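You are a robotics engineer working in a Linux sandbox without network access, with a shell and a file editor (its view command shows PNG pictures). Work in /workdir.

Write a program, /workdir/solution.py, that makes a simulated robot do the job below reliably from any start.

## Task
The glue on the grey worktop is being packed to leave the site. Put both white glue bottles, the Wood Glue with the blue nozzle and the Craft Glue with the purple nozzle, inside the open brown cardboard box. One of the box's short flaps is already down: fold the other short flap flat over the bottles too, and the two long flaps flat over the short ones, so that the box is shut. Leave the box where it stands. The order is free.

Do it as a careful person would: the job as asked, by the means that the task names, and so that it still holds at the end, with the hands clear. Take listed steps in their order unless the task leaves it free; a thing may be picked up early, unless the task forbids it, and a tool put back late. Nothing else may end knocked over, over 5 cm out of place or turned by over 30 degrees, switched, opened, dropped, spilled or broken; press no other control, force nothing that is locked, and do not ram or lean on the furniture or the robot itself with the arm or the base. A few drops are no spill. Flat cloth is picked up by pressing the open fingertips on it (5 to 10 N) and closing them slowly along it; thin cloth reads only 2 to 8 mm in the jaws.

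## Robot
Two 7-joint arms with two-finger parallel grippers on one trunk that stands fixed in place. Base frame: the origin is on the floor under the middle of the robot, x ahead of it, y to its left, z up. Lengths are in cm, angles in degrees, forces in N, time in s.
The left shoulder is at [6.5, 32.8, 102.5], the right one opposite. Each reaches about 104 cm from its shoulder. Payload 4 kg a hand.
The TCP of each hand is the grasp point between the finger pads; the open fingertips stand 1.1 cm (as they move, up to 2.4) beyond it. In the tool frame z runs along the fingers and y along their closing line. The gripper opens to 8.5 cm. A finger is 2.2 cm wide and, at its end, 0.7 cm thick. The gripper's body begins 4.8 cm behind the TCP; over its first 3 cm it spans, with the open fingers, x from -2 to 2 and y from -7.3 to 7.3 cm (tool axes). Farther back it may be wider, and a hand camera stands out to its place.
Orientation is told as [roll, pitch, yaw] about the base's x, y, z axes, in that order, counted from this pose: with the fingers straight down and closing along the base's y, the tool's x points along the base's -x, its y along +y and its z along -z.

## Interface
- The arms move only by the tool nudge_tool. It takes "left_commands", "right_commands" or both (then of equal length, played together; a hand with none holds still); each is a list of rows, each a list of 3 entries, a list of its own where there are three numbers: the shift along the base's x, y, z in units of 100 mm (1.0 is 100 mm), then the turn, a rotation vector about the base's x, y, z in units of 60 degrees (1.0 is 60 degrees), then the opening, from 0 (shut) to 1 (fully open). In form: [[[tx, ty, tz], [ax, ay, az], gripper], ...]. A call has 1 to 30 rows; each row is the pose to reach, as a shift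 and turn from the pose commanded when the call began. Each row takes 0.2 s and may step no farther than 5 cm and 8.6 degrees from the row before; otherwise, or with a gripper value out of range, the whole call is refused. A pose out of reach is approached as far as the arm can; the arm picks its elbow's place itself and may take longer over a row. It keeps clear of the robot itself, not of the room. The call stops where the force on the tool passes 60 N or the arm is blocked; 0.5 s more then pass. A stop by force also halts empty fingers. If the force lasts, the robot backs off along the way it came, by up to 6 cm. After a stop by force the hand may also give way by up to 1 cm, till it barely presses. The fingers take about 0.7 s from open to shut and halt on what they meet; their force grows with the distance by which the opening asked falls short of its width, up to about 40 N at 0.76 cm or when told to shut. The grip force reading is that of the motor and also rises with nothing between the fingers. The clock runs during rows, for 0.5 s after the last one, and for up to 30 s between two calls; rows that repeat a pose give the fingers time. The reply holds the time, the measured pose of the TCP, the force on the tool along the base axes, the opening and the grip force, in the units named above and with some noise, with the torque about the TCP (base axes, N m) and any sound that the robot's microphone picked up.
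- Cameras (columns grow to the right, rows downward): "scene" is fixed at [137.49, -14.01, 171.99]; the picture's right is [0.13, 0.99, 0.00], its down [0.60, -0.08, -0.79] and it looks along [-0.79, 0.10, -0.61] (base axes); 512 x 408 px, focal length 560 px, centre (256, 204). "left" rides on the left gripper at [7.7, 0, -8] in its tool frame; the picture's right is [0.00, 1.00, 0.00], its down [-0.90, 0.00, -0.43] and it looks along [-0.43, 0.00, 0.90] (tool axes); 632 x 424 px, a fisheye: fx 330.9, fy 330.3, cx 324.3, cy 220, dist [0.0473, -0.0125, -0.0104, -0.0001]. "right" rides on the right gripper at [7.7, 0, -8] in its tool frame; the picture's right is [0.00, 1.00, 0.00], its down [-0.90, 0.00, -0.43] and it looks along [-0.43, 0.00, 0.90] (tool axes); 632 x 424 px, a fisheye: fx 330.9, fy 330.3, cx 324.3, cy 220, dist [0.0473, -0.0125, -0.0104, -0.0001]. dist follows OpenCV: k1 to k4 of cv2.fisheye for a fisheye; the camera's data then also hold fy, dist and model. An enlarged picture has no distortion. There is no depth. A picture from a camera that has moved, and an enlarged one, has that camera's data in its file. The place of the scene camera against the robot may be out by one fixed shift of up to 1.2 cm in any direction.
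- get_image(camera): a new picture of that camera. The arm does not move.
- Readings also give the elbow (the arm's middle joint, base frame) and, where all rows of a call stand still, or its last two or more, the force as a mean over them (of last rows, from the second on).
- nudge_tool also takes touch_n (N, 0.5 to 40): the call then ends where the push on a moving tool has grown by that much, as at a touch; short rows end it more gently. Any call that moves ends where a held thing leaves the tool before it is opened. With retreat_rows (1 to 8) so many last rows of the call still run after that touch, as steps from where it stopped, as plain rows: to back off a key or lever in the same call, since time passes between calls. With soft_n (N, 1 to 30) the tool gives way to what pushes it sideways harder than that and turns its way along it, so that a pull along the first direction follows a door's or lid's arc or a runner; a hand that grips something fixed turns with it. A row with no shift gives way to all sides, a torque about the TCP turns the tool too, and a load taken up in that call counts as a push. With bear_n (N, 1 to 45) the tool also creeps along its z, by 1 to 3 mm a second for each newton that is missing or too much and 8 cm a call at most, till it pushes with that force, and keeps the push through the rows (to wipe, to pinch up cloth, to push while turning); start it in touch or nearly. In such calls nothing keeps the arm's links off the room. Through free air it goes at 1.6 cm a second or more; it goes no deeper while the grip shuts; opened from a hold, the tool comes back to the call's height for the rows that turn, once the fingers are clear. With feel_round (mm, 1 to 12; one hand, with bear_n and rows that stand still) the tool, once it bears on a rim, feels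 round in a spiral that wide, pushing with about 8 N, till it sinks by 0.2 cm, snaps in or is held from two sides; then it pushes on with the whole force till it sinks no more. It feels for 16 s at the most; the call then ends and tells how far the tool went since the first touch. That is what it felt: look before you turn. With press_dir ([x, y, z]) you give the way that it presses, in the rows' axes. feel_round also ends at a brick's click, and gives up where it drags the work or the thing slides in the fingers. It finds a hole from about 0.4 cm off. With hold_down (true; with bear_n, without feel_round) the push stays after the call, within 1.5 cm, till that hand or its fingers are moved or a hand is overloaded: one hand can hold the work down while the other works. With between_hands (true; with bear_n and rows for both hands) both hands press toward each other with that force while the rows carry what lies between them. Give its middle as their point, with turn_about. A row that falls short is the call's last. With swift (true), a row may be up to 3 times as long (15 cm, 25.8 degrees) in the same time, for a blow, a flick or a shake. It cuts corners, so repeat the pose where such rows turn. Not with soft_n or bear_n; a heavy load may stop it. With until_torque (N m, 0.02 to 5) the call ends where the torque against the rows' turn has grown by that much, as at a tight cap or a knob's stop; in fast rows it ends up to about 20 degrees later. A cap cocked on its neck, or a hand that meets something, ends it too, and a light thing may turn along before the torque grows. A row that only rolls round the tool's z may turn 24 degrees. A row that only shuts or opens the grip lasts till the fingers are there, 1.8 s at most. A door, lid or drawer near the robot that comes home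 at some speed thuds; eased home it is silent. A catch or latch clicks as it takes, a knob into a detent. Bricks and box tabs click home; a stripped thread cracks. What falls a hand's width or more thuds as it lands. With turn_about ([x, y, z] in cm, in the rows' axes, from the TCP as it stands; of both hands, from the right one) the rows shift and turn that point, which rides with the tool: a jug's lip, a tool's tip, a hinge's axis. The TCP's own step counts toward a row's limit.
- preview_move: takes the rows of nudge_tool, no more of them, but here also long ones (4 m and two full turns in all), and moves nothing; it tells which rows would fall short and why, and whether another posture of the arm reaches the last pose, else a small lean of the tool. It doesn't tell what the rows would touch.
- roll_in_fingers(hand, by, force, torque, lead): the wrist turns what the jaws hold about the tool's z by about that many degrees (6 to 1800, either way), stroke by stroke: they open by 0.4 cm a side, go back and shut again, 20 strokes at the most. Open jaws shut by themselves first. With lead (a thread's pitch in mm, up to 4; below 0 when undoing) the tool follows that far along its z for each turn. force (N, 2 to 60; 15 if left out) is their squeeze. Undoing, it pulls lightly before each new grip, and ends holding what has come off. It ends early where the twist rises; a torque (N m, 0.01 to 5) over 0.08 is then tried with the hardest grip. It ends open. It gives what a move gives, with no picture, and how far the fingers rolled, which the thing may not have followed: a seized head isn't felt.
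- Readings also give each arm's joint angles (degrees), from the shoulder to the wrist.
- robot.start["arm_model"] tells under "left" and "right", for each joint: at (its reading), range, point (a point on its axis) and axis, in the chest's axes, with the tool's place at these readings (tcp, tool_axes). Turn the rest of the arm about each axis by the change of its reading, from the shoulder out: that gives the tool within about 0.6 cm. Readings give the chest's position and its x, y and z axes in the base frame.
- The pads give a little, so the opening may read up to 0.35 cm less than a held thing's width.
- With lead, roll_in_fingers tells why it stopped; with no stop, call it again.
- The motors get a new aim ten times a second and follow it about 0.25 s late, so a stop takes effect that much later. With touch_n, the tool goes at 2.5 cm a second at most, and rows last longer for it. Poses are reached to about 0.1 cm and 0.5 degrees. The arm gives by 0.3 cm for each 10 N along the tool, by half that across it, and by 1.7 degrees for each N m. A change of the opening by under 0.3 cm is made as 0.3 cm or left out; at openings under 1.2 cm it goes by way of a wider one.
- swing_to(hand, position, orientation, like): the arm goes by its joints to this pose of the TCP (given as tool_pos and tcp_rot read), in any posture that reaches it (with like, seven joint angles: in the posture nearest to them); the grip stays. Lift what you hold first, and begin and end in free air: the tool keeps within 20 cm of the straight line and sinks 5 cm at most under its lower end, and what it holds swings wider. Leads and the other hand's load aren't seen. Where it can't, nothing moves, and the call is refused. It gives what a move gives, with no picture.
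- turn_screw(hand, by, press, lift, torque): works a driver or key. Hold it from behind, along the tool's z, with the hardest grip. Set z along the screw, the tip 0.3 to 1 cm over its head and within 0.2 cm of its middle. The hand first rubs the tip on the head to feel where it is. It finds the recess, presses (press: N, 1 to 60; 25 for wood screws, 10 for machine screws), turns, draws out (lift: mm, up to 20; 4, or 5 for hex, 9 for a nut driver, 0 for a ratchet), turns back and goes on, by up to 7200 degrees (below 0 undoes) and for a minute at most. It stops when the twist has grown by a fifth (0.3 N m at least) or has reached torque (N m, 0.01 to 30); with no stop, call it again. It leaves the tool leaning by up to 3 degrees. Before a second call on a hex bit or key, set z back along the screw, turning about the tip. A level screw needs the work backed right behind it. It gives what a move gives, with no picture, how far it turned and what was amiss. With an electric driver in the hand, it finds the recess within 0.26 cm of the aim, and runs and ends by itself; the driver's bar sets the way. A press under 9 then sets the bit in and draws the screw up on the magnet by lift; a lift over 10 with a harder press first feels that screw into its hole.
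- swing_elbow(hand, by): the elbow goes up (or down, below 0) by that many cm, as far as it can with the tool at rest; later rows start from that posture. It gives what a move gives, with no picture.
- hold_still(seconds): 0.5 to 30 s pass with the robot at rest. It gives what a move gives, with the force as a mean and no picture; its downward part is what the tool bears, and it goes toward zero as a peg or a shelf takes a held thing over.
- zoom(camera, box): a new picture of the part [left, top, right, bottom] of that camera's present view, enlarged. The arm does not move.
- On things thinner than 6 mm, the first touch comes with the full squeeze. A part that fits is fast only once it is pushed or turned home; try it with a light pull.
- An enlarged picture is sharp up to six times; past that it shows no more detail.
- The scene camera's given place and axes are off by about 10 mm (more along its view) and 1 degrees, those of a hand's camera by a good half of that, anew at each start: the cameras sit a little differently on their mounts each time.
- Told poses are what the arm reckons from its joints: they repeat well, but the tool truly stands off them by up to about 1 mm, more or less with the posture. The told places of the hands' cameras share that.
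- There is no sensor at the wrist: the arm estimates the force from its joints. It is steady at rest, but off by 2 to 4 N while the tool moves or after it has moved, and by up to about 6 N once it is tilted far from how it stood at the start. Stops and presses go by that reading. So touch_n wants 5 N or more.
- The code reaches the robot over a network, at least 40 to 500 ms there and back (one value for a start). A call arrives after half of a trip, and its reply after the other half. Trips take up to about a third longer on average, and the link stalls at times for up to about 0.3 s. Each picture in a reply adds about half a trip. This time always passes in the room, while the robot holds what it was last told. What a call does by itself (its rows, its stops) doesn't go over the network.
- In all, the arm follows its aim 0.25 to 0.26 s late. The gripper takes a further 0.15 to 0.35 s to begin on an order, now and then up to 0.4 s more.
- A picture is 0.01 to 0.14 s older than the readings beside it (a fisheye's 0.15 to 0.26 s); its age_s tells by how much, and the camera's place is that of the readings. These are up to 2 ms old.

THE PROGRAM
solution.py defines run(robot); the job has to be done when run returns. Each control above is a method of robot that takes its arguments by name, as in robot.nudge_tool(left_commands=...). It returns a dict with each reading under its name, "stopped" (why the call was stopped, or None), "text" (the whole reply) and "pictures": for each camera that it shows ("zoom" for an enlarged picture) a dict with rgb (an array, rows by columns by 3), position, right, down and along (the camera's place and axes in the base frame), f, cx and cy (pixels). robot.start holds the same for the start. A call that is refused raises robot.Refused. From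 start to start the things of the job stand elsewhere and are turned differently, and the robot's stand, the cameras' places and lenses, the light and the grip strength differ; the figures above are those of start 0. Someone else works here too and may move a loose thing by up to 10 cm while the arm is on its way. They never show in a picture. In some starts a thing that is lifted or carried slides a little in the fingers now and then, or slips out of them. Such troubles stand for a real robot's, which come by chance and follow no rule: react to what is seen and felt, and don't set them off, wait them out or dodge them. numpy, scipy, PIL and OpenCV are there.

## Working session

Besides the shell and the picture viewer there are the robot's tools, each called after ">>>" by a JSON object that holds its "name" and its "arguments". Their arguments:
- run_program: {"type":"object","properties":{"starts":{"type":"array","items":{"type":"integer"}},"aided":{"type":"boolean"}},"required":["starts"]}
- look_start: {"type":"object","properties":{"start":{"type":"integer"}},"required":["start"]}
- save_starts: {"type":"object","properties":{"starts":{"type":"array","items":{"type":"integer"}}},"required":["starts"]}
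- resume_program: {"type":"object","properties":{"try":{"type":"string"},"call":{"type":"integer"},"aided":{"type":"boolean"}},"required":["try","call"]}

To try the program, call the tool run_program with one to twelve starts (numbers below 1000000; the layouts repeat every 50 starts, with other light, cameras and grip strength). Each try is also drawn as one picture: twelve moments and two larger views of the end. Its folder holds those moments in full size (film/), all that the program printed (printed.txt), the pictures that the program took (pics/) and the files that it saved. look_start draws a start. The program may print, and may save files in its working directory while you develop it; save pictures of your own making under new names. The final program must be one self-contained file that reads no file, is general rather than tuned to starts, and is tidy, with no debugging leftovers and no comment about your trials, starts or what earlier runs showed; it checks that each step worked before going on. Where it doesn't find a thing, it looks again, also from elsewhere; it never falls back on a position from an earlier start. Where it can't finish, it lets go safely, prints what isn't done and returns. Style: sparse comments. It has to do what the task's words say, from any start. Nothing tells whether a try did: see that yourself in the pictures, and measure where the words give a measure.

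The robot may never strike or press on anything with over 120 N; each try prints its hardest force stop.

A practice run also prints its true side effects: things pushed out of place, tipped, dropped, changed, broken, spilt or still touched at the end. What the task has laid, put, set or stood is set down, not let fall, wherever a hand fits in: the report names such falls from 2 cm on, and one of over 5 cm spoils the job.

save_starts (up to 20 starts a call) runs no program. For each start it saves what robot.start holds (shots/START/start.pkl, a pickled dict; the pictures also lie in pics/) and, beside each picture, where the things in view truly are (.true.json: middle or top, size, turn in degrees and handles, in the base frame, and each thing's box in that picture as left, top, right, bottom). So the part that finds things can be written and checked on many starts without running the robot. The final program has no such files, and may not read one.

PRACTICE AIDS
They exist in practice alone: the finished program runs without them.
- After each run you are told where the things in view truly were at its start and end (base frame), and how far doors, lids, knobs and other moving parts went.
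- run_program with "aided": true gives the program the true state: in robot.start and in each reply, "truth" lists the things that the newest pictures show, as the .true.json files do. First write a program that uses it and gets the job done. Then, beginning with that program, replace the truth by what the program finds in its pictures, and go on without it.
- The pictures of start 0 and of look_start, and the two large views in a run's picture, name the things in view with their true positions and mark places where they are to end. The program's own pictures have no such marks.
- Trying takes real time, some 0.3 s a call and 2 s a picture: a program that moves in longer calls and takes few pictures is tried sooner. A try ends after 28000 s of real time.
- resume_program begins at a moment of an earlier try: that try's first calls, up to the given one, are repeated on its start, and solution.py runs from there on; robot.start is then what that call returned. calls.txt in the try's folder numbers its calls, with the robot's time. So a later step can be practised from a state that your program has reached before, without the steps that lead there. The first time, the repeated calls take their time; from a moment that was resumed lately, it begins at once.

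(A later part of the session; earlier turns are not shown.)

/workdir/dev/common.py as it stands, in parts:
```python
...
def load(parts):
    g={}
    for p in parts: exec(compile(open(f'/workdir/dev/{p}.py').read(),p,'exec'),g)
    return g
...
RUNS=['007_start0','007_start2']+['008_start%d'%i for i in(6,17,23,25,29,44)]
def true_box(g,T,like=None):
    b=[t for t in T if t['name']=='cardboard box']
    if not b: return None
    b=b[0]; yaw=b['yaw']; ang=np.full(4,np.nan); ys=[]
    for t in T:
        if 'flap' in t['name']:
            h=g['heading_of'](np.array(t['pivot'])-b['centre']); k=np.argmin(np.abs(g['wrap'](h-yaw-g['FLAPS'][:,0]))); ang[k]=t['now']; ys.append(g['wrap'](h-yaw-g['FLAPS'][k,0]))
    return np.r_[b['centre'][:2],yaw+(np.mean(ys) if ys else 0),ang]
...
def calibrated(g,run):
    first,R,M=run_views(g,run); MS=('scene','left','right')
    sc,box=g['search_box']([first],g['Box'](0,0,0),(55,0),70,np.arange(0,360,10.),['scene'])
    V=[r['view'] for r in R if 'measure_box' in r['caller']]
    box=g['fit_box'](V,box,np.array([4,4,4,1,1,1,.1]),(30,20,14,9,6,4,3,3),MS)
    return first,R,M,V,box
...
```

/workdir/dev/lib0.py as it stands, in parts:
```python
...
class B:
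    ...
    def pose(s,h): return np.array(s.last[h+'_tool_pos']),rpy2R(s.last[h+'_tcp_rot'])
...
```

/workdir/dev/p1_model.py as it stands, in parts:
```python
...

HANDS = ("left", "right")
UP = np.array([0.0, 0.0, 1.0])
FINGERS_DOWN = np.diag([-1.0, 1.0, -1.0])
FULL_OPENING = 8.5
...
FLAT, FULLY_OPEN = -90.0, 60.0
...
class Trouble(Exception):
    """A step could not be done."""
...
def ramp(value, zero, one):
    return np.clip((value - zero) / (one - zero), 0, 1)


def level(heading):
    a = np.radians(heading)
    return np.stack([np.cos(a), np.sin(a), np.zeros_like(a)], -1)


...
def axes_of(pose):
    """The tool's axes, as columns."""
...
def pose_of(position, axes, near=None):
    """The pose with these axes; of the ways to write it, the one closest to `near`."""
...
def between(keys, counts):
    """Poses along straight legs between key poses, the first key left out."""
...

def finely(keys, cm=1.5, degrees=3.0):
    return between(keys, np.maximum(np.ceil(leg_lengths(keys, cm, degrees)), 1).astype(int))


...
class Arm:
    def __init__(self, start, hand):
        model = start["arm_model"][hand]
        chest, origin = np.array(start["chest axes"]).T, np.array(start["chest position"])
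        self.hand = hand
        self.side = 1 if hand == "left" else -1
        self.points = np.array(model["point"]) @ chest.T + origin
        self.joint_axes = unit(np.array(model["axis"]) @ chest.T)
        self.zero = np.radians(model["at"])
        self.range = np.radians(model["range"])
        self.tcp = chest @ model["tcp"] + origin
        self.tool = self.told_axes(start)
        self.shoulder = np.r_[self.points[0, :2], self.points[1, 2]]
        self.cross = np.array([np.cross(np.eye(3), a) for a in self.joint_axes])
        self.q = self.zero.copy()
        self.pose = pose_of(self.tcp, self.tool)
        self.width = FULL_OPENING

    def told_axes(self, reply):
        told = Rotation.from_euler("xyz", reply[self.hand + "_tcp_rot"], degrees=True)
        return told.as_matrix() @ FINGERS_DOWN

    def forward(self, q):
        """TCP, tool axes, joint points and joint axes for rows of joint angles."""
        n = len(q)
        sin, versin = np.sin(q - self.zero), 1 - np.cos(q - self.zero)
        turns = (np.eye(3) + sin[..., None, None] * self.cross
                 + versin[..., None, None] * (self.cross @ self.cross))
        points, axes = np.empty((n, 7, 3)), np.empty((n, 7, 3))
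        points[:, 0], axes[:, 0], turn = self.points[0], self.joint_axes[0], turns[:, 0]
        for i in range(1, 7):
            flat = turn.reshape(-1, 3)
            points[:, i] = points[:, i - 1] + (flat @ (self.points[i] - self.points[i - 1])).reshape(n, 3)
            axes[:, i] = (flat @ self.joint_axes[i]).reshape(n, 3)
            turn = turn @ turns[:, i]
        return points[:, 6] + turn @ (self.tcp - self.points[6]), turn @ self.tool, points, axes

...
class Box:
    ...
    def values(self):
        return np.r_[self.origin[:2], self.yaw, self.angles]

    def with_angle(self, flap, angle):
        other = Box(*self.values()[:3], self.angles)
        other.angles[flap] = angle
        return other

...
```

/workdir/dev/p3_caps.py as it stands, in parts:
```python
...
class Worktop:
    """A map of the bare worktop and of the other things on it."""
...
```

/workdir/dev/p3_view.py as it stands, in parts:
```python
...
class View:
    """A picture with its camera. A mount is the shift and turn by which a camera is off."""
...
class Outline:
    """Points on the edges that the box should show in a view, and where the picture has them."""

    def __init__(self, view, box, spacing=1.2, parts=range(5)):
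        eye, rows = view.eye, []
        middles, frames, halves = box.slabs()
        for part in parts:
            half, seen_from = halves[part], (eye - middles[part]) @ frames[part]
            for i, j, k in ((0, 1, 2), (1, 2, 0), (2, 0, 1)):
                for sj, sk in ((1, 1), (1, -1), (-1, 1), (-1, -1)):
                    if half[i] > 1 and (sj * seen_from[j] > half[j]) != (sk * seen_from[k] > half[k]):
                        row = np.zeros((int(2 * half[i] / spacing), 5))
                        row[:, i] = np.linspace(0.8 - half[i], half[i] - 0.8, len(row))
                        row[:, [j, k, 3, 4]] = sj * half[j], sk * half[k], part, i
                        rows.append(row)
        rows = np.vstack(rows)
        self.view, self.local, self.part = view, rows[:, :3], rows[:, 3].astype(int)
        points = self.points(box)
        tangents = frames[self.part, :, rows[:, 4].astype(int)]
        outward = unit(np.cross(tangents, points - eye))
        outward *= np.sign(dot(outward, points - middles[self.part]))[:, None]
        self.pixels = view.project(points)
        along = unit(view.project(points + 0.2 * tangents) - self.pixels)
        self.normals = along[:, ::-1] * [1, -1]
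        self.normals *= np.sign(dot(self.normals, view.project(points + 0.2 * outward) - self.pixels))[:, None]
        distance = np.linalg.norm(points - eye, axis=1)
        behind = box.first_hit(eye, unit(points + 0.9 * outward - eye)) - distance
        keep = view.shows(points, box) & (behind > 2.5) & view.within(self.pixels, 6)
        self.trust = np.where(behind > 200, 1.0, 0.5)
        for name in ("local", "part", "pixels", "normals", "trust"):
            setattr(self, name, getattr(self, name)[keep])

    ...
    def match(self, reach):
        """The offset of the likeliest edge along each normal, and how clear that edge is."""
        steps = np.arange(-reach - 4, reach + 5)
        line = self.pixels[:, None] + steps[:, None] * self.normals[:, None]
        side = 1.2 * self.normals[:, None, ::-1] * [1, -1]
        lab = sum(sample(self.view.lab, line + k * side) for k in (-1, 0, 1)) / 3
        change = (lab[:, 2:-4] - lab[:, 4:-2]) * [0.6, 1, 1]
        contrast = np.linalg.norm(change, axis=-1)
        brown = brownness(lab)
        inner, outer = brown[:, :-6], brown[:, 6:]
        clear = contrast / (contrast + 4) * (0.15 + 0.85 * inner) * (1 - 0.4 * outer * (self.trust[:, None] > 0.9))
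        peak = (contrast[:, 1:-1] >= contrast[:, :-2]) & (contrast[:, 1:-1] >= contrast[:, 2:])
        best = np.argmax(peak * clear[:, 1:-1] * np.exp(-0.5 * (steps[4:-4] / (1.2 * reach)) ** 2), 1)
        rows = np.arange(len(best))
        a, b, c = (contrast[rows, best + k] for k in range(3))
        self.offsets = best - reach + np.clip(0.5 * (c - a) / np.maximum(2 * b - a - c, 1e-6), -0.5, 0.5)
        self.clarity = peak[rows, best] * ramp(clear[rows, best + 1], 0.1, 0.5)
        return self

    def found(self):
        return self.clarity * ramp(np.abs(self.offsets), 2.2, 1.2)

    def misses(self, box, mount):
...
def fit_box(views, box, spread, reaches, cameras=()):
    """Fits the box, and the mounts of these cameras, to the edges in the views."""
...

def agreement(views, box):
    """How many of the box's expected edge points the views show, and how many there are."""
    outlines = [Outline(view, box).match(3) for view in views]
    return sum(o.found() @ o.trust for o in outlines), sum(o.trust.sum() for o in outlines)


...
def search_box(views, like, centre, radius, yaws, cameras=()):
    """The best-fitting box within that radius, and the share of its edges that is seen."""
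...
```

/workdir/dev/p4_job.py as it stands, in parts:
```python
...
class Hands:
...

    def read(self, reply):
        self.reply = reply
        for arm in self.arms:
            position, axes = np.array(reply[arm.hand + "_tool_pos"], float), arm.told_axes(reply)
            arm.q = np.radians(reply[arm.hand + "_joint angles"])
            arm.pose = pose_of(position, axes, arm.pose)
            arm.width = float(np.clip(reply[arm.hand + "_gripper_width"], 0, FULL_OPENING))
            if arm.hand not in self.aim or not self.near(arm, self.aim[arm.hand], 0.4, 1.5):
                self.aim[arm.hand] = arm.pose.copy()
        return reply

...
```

```bash
cd /workdir/dev; cp p4_job.py old_job.py; rm p4_job.py; cat > p4_robot.py <<'EOF'

# ---------------------------------------------------------------- hands and eyes

class Hands:
    """The robot's controls, with the arms' state kept up to date."""

    def __init__(self, robot):
        self.robot = robot
        self.arms = [Arm(robot.start, hand) for hand in HANDS]
        self.asked = dict.fromkeys(HANDS, 1.0)

    def call(self, control, **arguments):
        try:
            reply = getattr(self.robot, control)(**arguments)
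        except self.robot.Refused as refusal:
            raise Trouble(f"{control} was refused: {refusal}")
        for arm in self.arms:
            arm.read(reply)
        return reply

    def play(self, arm, keys, cm=3.0, degrees=6.0, **options):
        """Moves through the key poses and settles; gives why the arm stopped, or None."""
        poses = finely(np.vstack([arm.pose, keys]), cm, degrees)
        for part in np.array_split(poses, -(-len(poses) // 29)):
            part = np.vstack([part, part[-1]])
            shifts = (part - arm.pose)[:, :3] / 10
            turns = Rotation.from_matrix(axes_of(part) @ axes_of(arm.pose).T).as_rotvec(degrees=True) / 60
            rows = [[shift, turn, self.asked[arm.hand]] for shift, turn in zip(shifts.tolist(), turns.tolist())]
            stop = self.call("nudge_tool", **{arm.hand + "_commands": rows}, **options)["stopped"]
            arm.pose = pose_of(arm.pose[:3], axes_of(arm.pose), part[np.argmin(gaps_to(arm.pose, part, 1.0, 2.5))])
            if stop or gaps_to(arm.pose, part[-1], 1.0, 2.5) > 1:
                return stop or "it fell short"
        return None

    def must_play(self, arm, keys, **options):
        stop = self.play(arm, keys, **options)
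        if stop:
            raise Trouble(f"{arm.hand} arm: {stop}")

    def lower(self, arm, height):
        """Straight down to a touch that is expected at this height; tells whether one came."""
        goal = np.r_[arm.pose[:2], height - 1.5, arm.pose[3:]]
        for _ in range(4):
            before = arm.pose[2]
            if not self.play(arm, goal, cm=0.2, touch_n=5):
                return False
            # a stop well above that height may be no more than a waver of the force reading
            if arm.pose[2] < height + 0.8 or before - arm.pose[2] < 0.4:
                break
        return True

    def grip(self, arm, width):
        self.asked[arm.hand] = width / FULL_OPENING
        if abs(width - arm.width) > 0.2:
            self.call("nudge_tool", **{arm.hand + "_commands": [[[0, 0, 0], [0, 0, 0], self.asked[arm.hand]]] * 2})

    def holding(self, arm):
        return self.asked[arm.hand] == 0 and arm.width > 0.4

    def swing(self, arm, q):
        """Goes by the joints, in steps short enough to stay on the straight way."""
        steps = int(np.degrees(np.abs(q - arm.q).max()) / 70) + 1
        for like in between(np.array([arm.q, q]), [steps]):
            tcp, axes = (v[0] for v in arm.forward(like[None])[:2])
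            told = Rotation.from_matrix(axes @ FINGERS_DOWN).as_euler("xyz", degrees=True)
            stop = self.call("swing_to", hand=arm.hand, position=tcp.tolist(), orientation=told.tolist(),
                             like=np.degrees(like).tolist())["stopped"]
            arm.pose = pose_of(arm.pose[:3], axes_of(arm.pose))
            if stop:
                raise Trouble(f"{arm.hand} arm: {stop}")


class Eyes:
    """The cameras, and what they have shown of the box and the worktop."""

    def __init__(self, hands):
        self.hands = hands
        self.mounts = {camera: np.zeros(6) for camera in CAMERAS}
        self.box, self.worktop = None, Worktop()

    def take(self, arm=None):
        camera = arm.hand if arm else "scene"
        picture = self.hands.call("get_image", camera=camera)["pictures"][camera]
        spheres = np.vstack([other.spheres() for other in self.hands.arms])
        apart = np.linalg.norm(spheres[:, :3] - picture["position"], axis=1) > spheres[:, 3] + 1.5
        return View(picture, camera, self.mounts, spheres[apart])

    def find_box(self, views):
        share, box = search_box(views, Box(0, 0, 0), (55, 0), 70, np.arange(0, 360, 10.0), ["scene"])
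        if share > 0.45:
            self.box = box
        return share > 0.45

    def calibrate(self, views):
        """Fits the box and the cameras' mounts together; tells whether every view agrees."""
        self.box = fit_box(views, self.box, np.array([4, 4, 4, 1, 1, 1, 0.1]), (30, 20, 14, 9, 6, 4, 3, 3), CAMERAS)
        return all(found > 0.45 * expected - 8 for found, expected in (agreement([view], self.box) for view in views))

    def follow_box(self, views):
        """Keeps the box up to date; tells whether it and its flaps were where they were thought to be."""
        before = self.box
        found, expected = agreement(views, before)

        def consider(box):
            box = fit_box(views, box, np.array([1, 1, 2, 3, 3, 3, 0.1]), (9, 6, 4, 3))
            if merit(views, box) > merit(views, self.box) + 5 + 0.04 * expected:
                self.box = box

        consider(before)
        for flap in range(3):
            tried = [self.box.with_angle(flap, angle) for angle in np.arange(FLAT, FULLY_OPEN + 1, 3)]
            best = max(tried, key=lambda box: merit(views, box, [flap], 5))
            if abs(best.angles[flap] - self.box.angles[flap]) > 4:
                consider(best)
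        if agreement(views, self.box)[0] < 0.5 * expected:
            box = search_box(views, before, before.origin, 14, before.yaw + np.arange(-30, 31, 6.0))[1]
            consider(box or before)
        change = np.abs(self.box.values() - before.values())
        return change[:2].max() < 0.7 and change[2] < 2 and change[3:].max() < 5
EOF
python - <<'EOF'
def edit(f,pairs):
    s=open(f).read()
    for a,b in pairs:
        assert s.count(a)==1,a
        s=s.replace(a,b)
    open(f,'w').write(s)
edit('p1_model.py',[
('HANDS = ("left", "right")\n','HANDS = ("left", "right")\nCAMERAS = HANDS + ("scene",)\n'),
('''def finely(keys,''','''def gaps_to(pose, others, cm, degrees):
    """How far other poses are from a pose, in units of that shift or that turn."""
    turns = Rotation.from_matrix(axes_of(others) @ axes_of(pose).T).magnitude()
    return np.maximum(np.linalg.norm((others - pose)[..., :3], axis=-1) / cm, np.degrees(turns) / degrees)


def finely(keys,'''),
('''        self.q = self.zero.copy()
        self.pose = pose_of(self.tcp, self.tool)
        self.width = FULL_OPENING
''','''        self.pose = None
        self.read(start)
'''),
('''    def forward(self, q):''','''    def read(self, reply):
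        self.q = np.radians(reply[self.hand + "_joint angles"])
        self.pose = pose_of(np.array(reply[self.hand + "_tool_pos"]), self.told_axes(reply), self.pose)
        self.width = float(np.clip(reply[self.hand + "_gripper_width"], 0, FULL_OPENING))

    def forward(self, q):'''),
])
edit('p3_view.py',[
('''    def found(self):
        return self.clarity * ramp(np.abs(self.offsets), 2.2, 1.2)
''','''    def found(self):
        return self.clarity * ramp(np.abs(self.offsets) / self.reach, 0.73, 0.4)
'''),
('''        steps = np.arange(-reach - 4, reach + 5)
''','''        self.reach, steps = reach, np.arange(-reach - 4, reach + 5)
'''),
('''def agreement(views, box):
    """How many of the box's expected edge points the views show, and how many there are."""
    outlines = [Outline(view, box).match(3) for view in views]
    return sum(o.found() @ o.trust for o in outlines), sum(o.trust.sum() for o in outlines)
''','''def agreement(views, box, parts=range(5), reach=3):
    """How many of the box's expected edge points the views show, and how many there are."""
    outlines = [Outline(view, box, parts).match(reach) for view in views]
    return sum(o.found() @ o.trust for o in outlines), sum(o.trust.sum() for o in outlines)


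def merit(views, box, parts=range(5), reach=3):
    found, expected = agreement(views, box, parts, reach)
    return found - 0.35 * expected
'''),
('def __init__(self, view, box, spacing=1.2, parts=range(5)):','def __init__(self, view, box, parts=range(5), spacing=1.2):'),
])
EOF
cat > t_follow.py <<'EOF'
from common import *
g=load(['p1_model','p2_plan','p3_view','p3_caps','p4_robot']); globals().update(g); rng=np.random.default_rng(0)
for run in sys.argv[1:] or RUNS:
    first,R,M,V,box=calibrated(g,run); E=Eyes(None); print(run[4:],[round(float(f/e),2) for f,e in (agreement([v],box) for v in V)]); out=['','','']; t=time.time(); n=0
    for j,r in enumerate(R):
        if not(r['caller'].startswith('check_box') and r['cam']=='scene'): continue
        views=[r['view']]; T=r['truth']
        if j+1<len(R) and R[j+1]['caller'].startswith('check_box') and R[j+1]['cam']!='scene': views.append(R[j+1]['view']); T=T+R[j+1]['truth']
        tb=true_box(g,T); ang=np.where(np.isnan(tb[3:]),box.angles,tb[3:]); good=Box(*box.values()[:3],ang)
        if np.abs(tb[:2]-box.origin[:2]).max()>.8: print('moved',tb)
        def test(b):
            E.box=b; E.follow_box(views); d=np.abs(E.box.values()-good.values()); return '.' if E.box is b and d.max()==0 else 'o' if d[:2].max()<.7 and d[2]<2 and d[3:].max()<5 else ' X%d%s<%s '%(len(views),(E.box.values()-good.values()).round()[:6].astype(int),(b.values()-good.values()).round()[:6].astype(int))
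        out[0]+=test(good); f=rng.integers(3); out[1]+=test(good.with_angle(f,np.clip(rng.uniform(-130,70),-90,60)))
        d=level(rng.uniform(0,360))*rng.uniform(1,10); out[2]+=test(Box(*(good.origin+d)[:2],good.yaw+rng.normal(0,5),ang)); n+=3
    print('  same',out[0],'\n  flap',out[1],'\n  moved',out[2],'%.1fs'%((time.time()-t)/max(n,1)),flush=True)
EOF
(python t_follow.py 007_start0 008_start6 008_start17 008_start23 > /tmp/d1.txt 2>&1 &  python t_follow.py 007_start2 008_start25 008_start29 008_start44 > /tmp/d2.txt 2>&1; wait); cat /tmp/d1.txt /tmp/d2.txt
```

```text
start0 [0.91, 0.86, 0.94, 0.97, 0.97, 0.91, 0.94]
  same ........ 
  flap oooo X2[ 0  0  0 45  0  0]<[ 0  0  0 45  0  0] oo. 
  moved oooooooo 0.4s
start6 [0.93, 0.89, 0.98, 0.9, 0.85, 0.94, 0.92]
  same .. 
  flap oo 
  moved oo 0.2s
start17 [0.92, 0.76, 0.97, 0.78, 0.73, 0.94, 0.96]
  same . 
  flap o 
  moved o 0.2s
start23 [0.94, 0.9, 0.93, 0.95, 0.94, 0.94, 0.94]
  same ... 
  flap ooo 
  moved o X1[ -7   0   0 -32 -99  -1]<[-8  3 -6  0  0  0] o 0.2s
start2 [0.92, 0.93, 0.97, 0.87, 0.9, 0.97, 0.97]
  same ............ 
  flap oooooooooo X2[0 0 0 5 0 0]<[0 0 0 5 0 0] o 
  moved oooooooooooo 0.4s
start25 [0.93, 0.9, 0.96, 0.97, 0.96, 0.75, 0.93]
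  same . 
  flap o 
  moved o 0.3s
start29 [0.93, 0.97, 0.98, 0.93, 0.99, 0.93, 0.93]
  same .......o. 
  flap ooooooooo 
  moved  X1[   0    0    0    1 -135   -1]<[-2  2  9  0  0  0] oooooooo 0.4s
start44 [0.95, 0.97, 0.95, 0.98, 0.98, 0.96, 0.93]
  same .. 
  flap oo 
  moved oo 0.3s
```

```bash
cd /workdir/dev; cat >> common.py <<'EOF'
def edit(f,pairs):
    s=open(f).read()
    for a,b in pairs:
        assert s.count(a)==1,(s.count(a),a)
        s=s.replace(a,b)
    open(f,'w').write(s)
EOF
python - <<'EOF'
from common import edit
edit('p4_robot.py',[('''        found, expected = agreement(views, before)

''','''        expected = agreement(views, before)[1]

'''),('''        consider(before)
        for flap in range(3):
            tried = [self.box.with_angle(flap, angle) for angle in np.arange(FLAT, FULLY_OPEN + 1, 3)]
            best = max(tried, key=lambda box: merit(views, box, [flap], 5))
            if abs(best.angles[flap] - self.box.angles[flap]) > 4:
                consider(best)
        if agreement(views, self.box)[0] < 0.5 * expected:
            box = search_box(views, before, before.origin, 14, before.yaw + np.arange(-30, 31, 6.0))[1]
            consider(box or before)
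''','''        consider(before)
        if agreement(views, self.box)[0] < 0.65 * expected:
            consider(search_box(views, before, before.origin, 14, before.yaw + np.arange(-30, 31, 6.0))[1] or before)
        for flap in range(3):
            tried = [self.box.with_angle(flap, angle) for angle in np.arange(FLAT, FULLY_OPEN + 1, 3)]
            best = max(tried, key=lambda box: merit(views, box, [flap], 5))
            if abs(best.angles[flap] - self.box.angles[flap]) > 4:
                consider(best)
''')])
EOF
sed -i 's/default_rng(0)/default_rng(int(os.environ.get("S",0)))/' t_follow.py
(S=0 python t_follow.py > /tmp/d1.txt 2>&1 &  S=1 python t_follow.py > /tmp/d2.txt 2>&1; wait); cat /tmp/d1.txt /tmp/d2.txt | grep X
```

```text
  flap oooo X2[ 0  0  0 45  0  0]<[ 0  0  0 45  0  0] oo. 
  flap  X1[ 0  0  0  0  0 15]<[ 0  0  0  0  0 15]  X1[ 0  0  0  0  0 15]<[ 0  0  0  0  0 15]  
  flap ooooooo X2[ 0  0  0 15  0  0]<[ 0  0  0 15  0  0] o 
  flap ooo X2[ 0  0  0 21  0  0]<[ 0  0  0 21  0  0] oo. X2[0 0 0 6 1 0]<[ 0  0  0 85  0  0]  
  flap ooooooooooo X2[0 0 0 7 1 1]<[  0   0   0 125   0   0]  
  flap o X1[0 0 0 0 7 0]<[ 0  0  0  0 13  0]  
```

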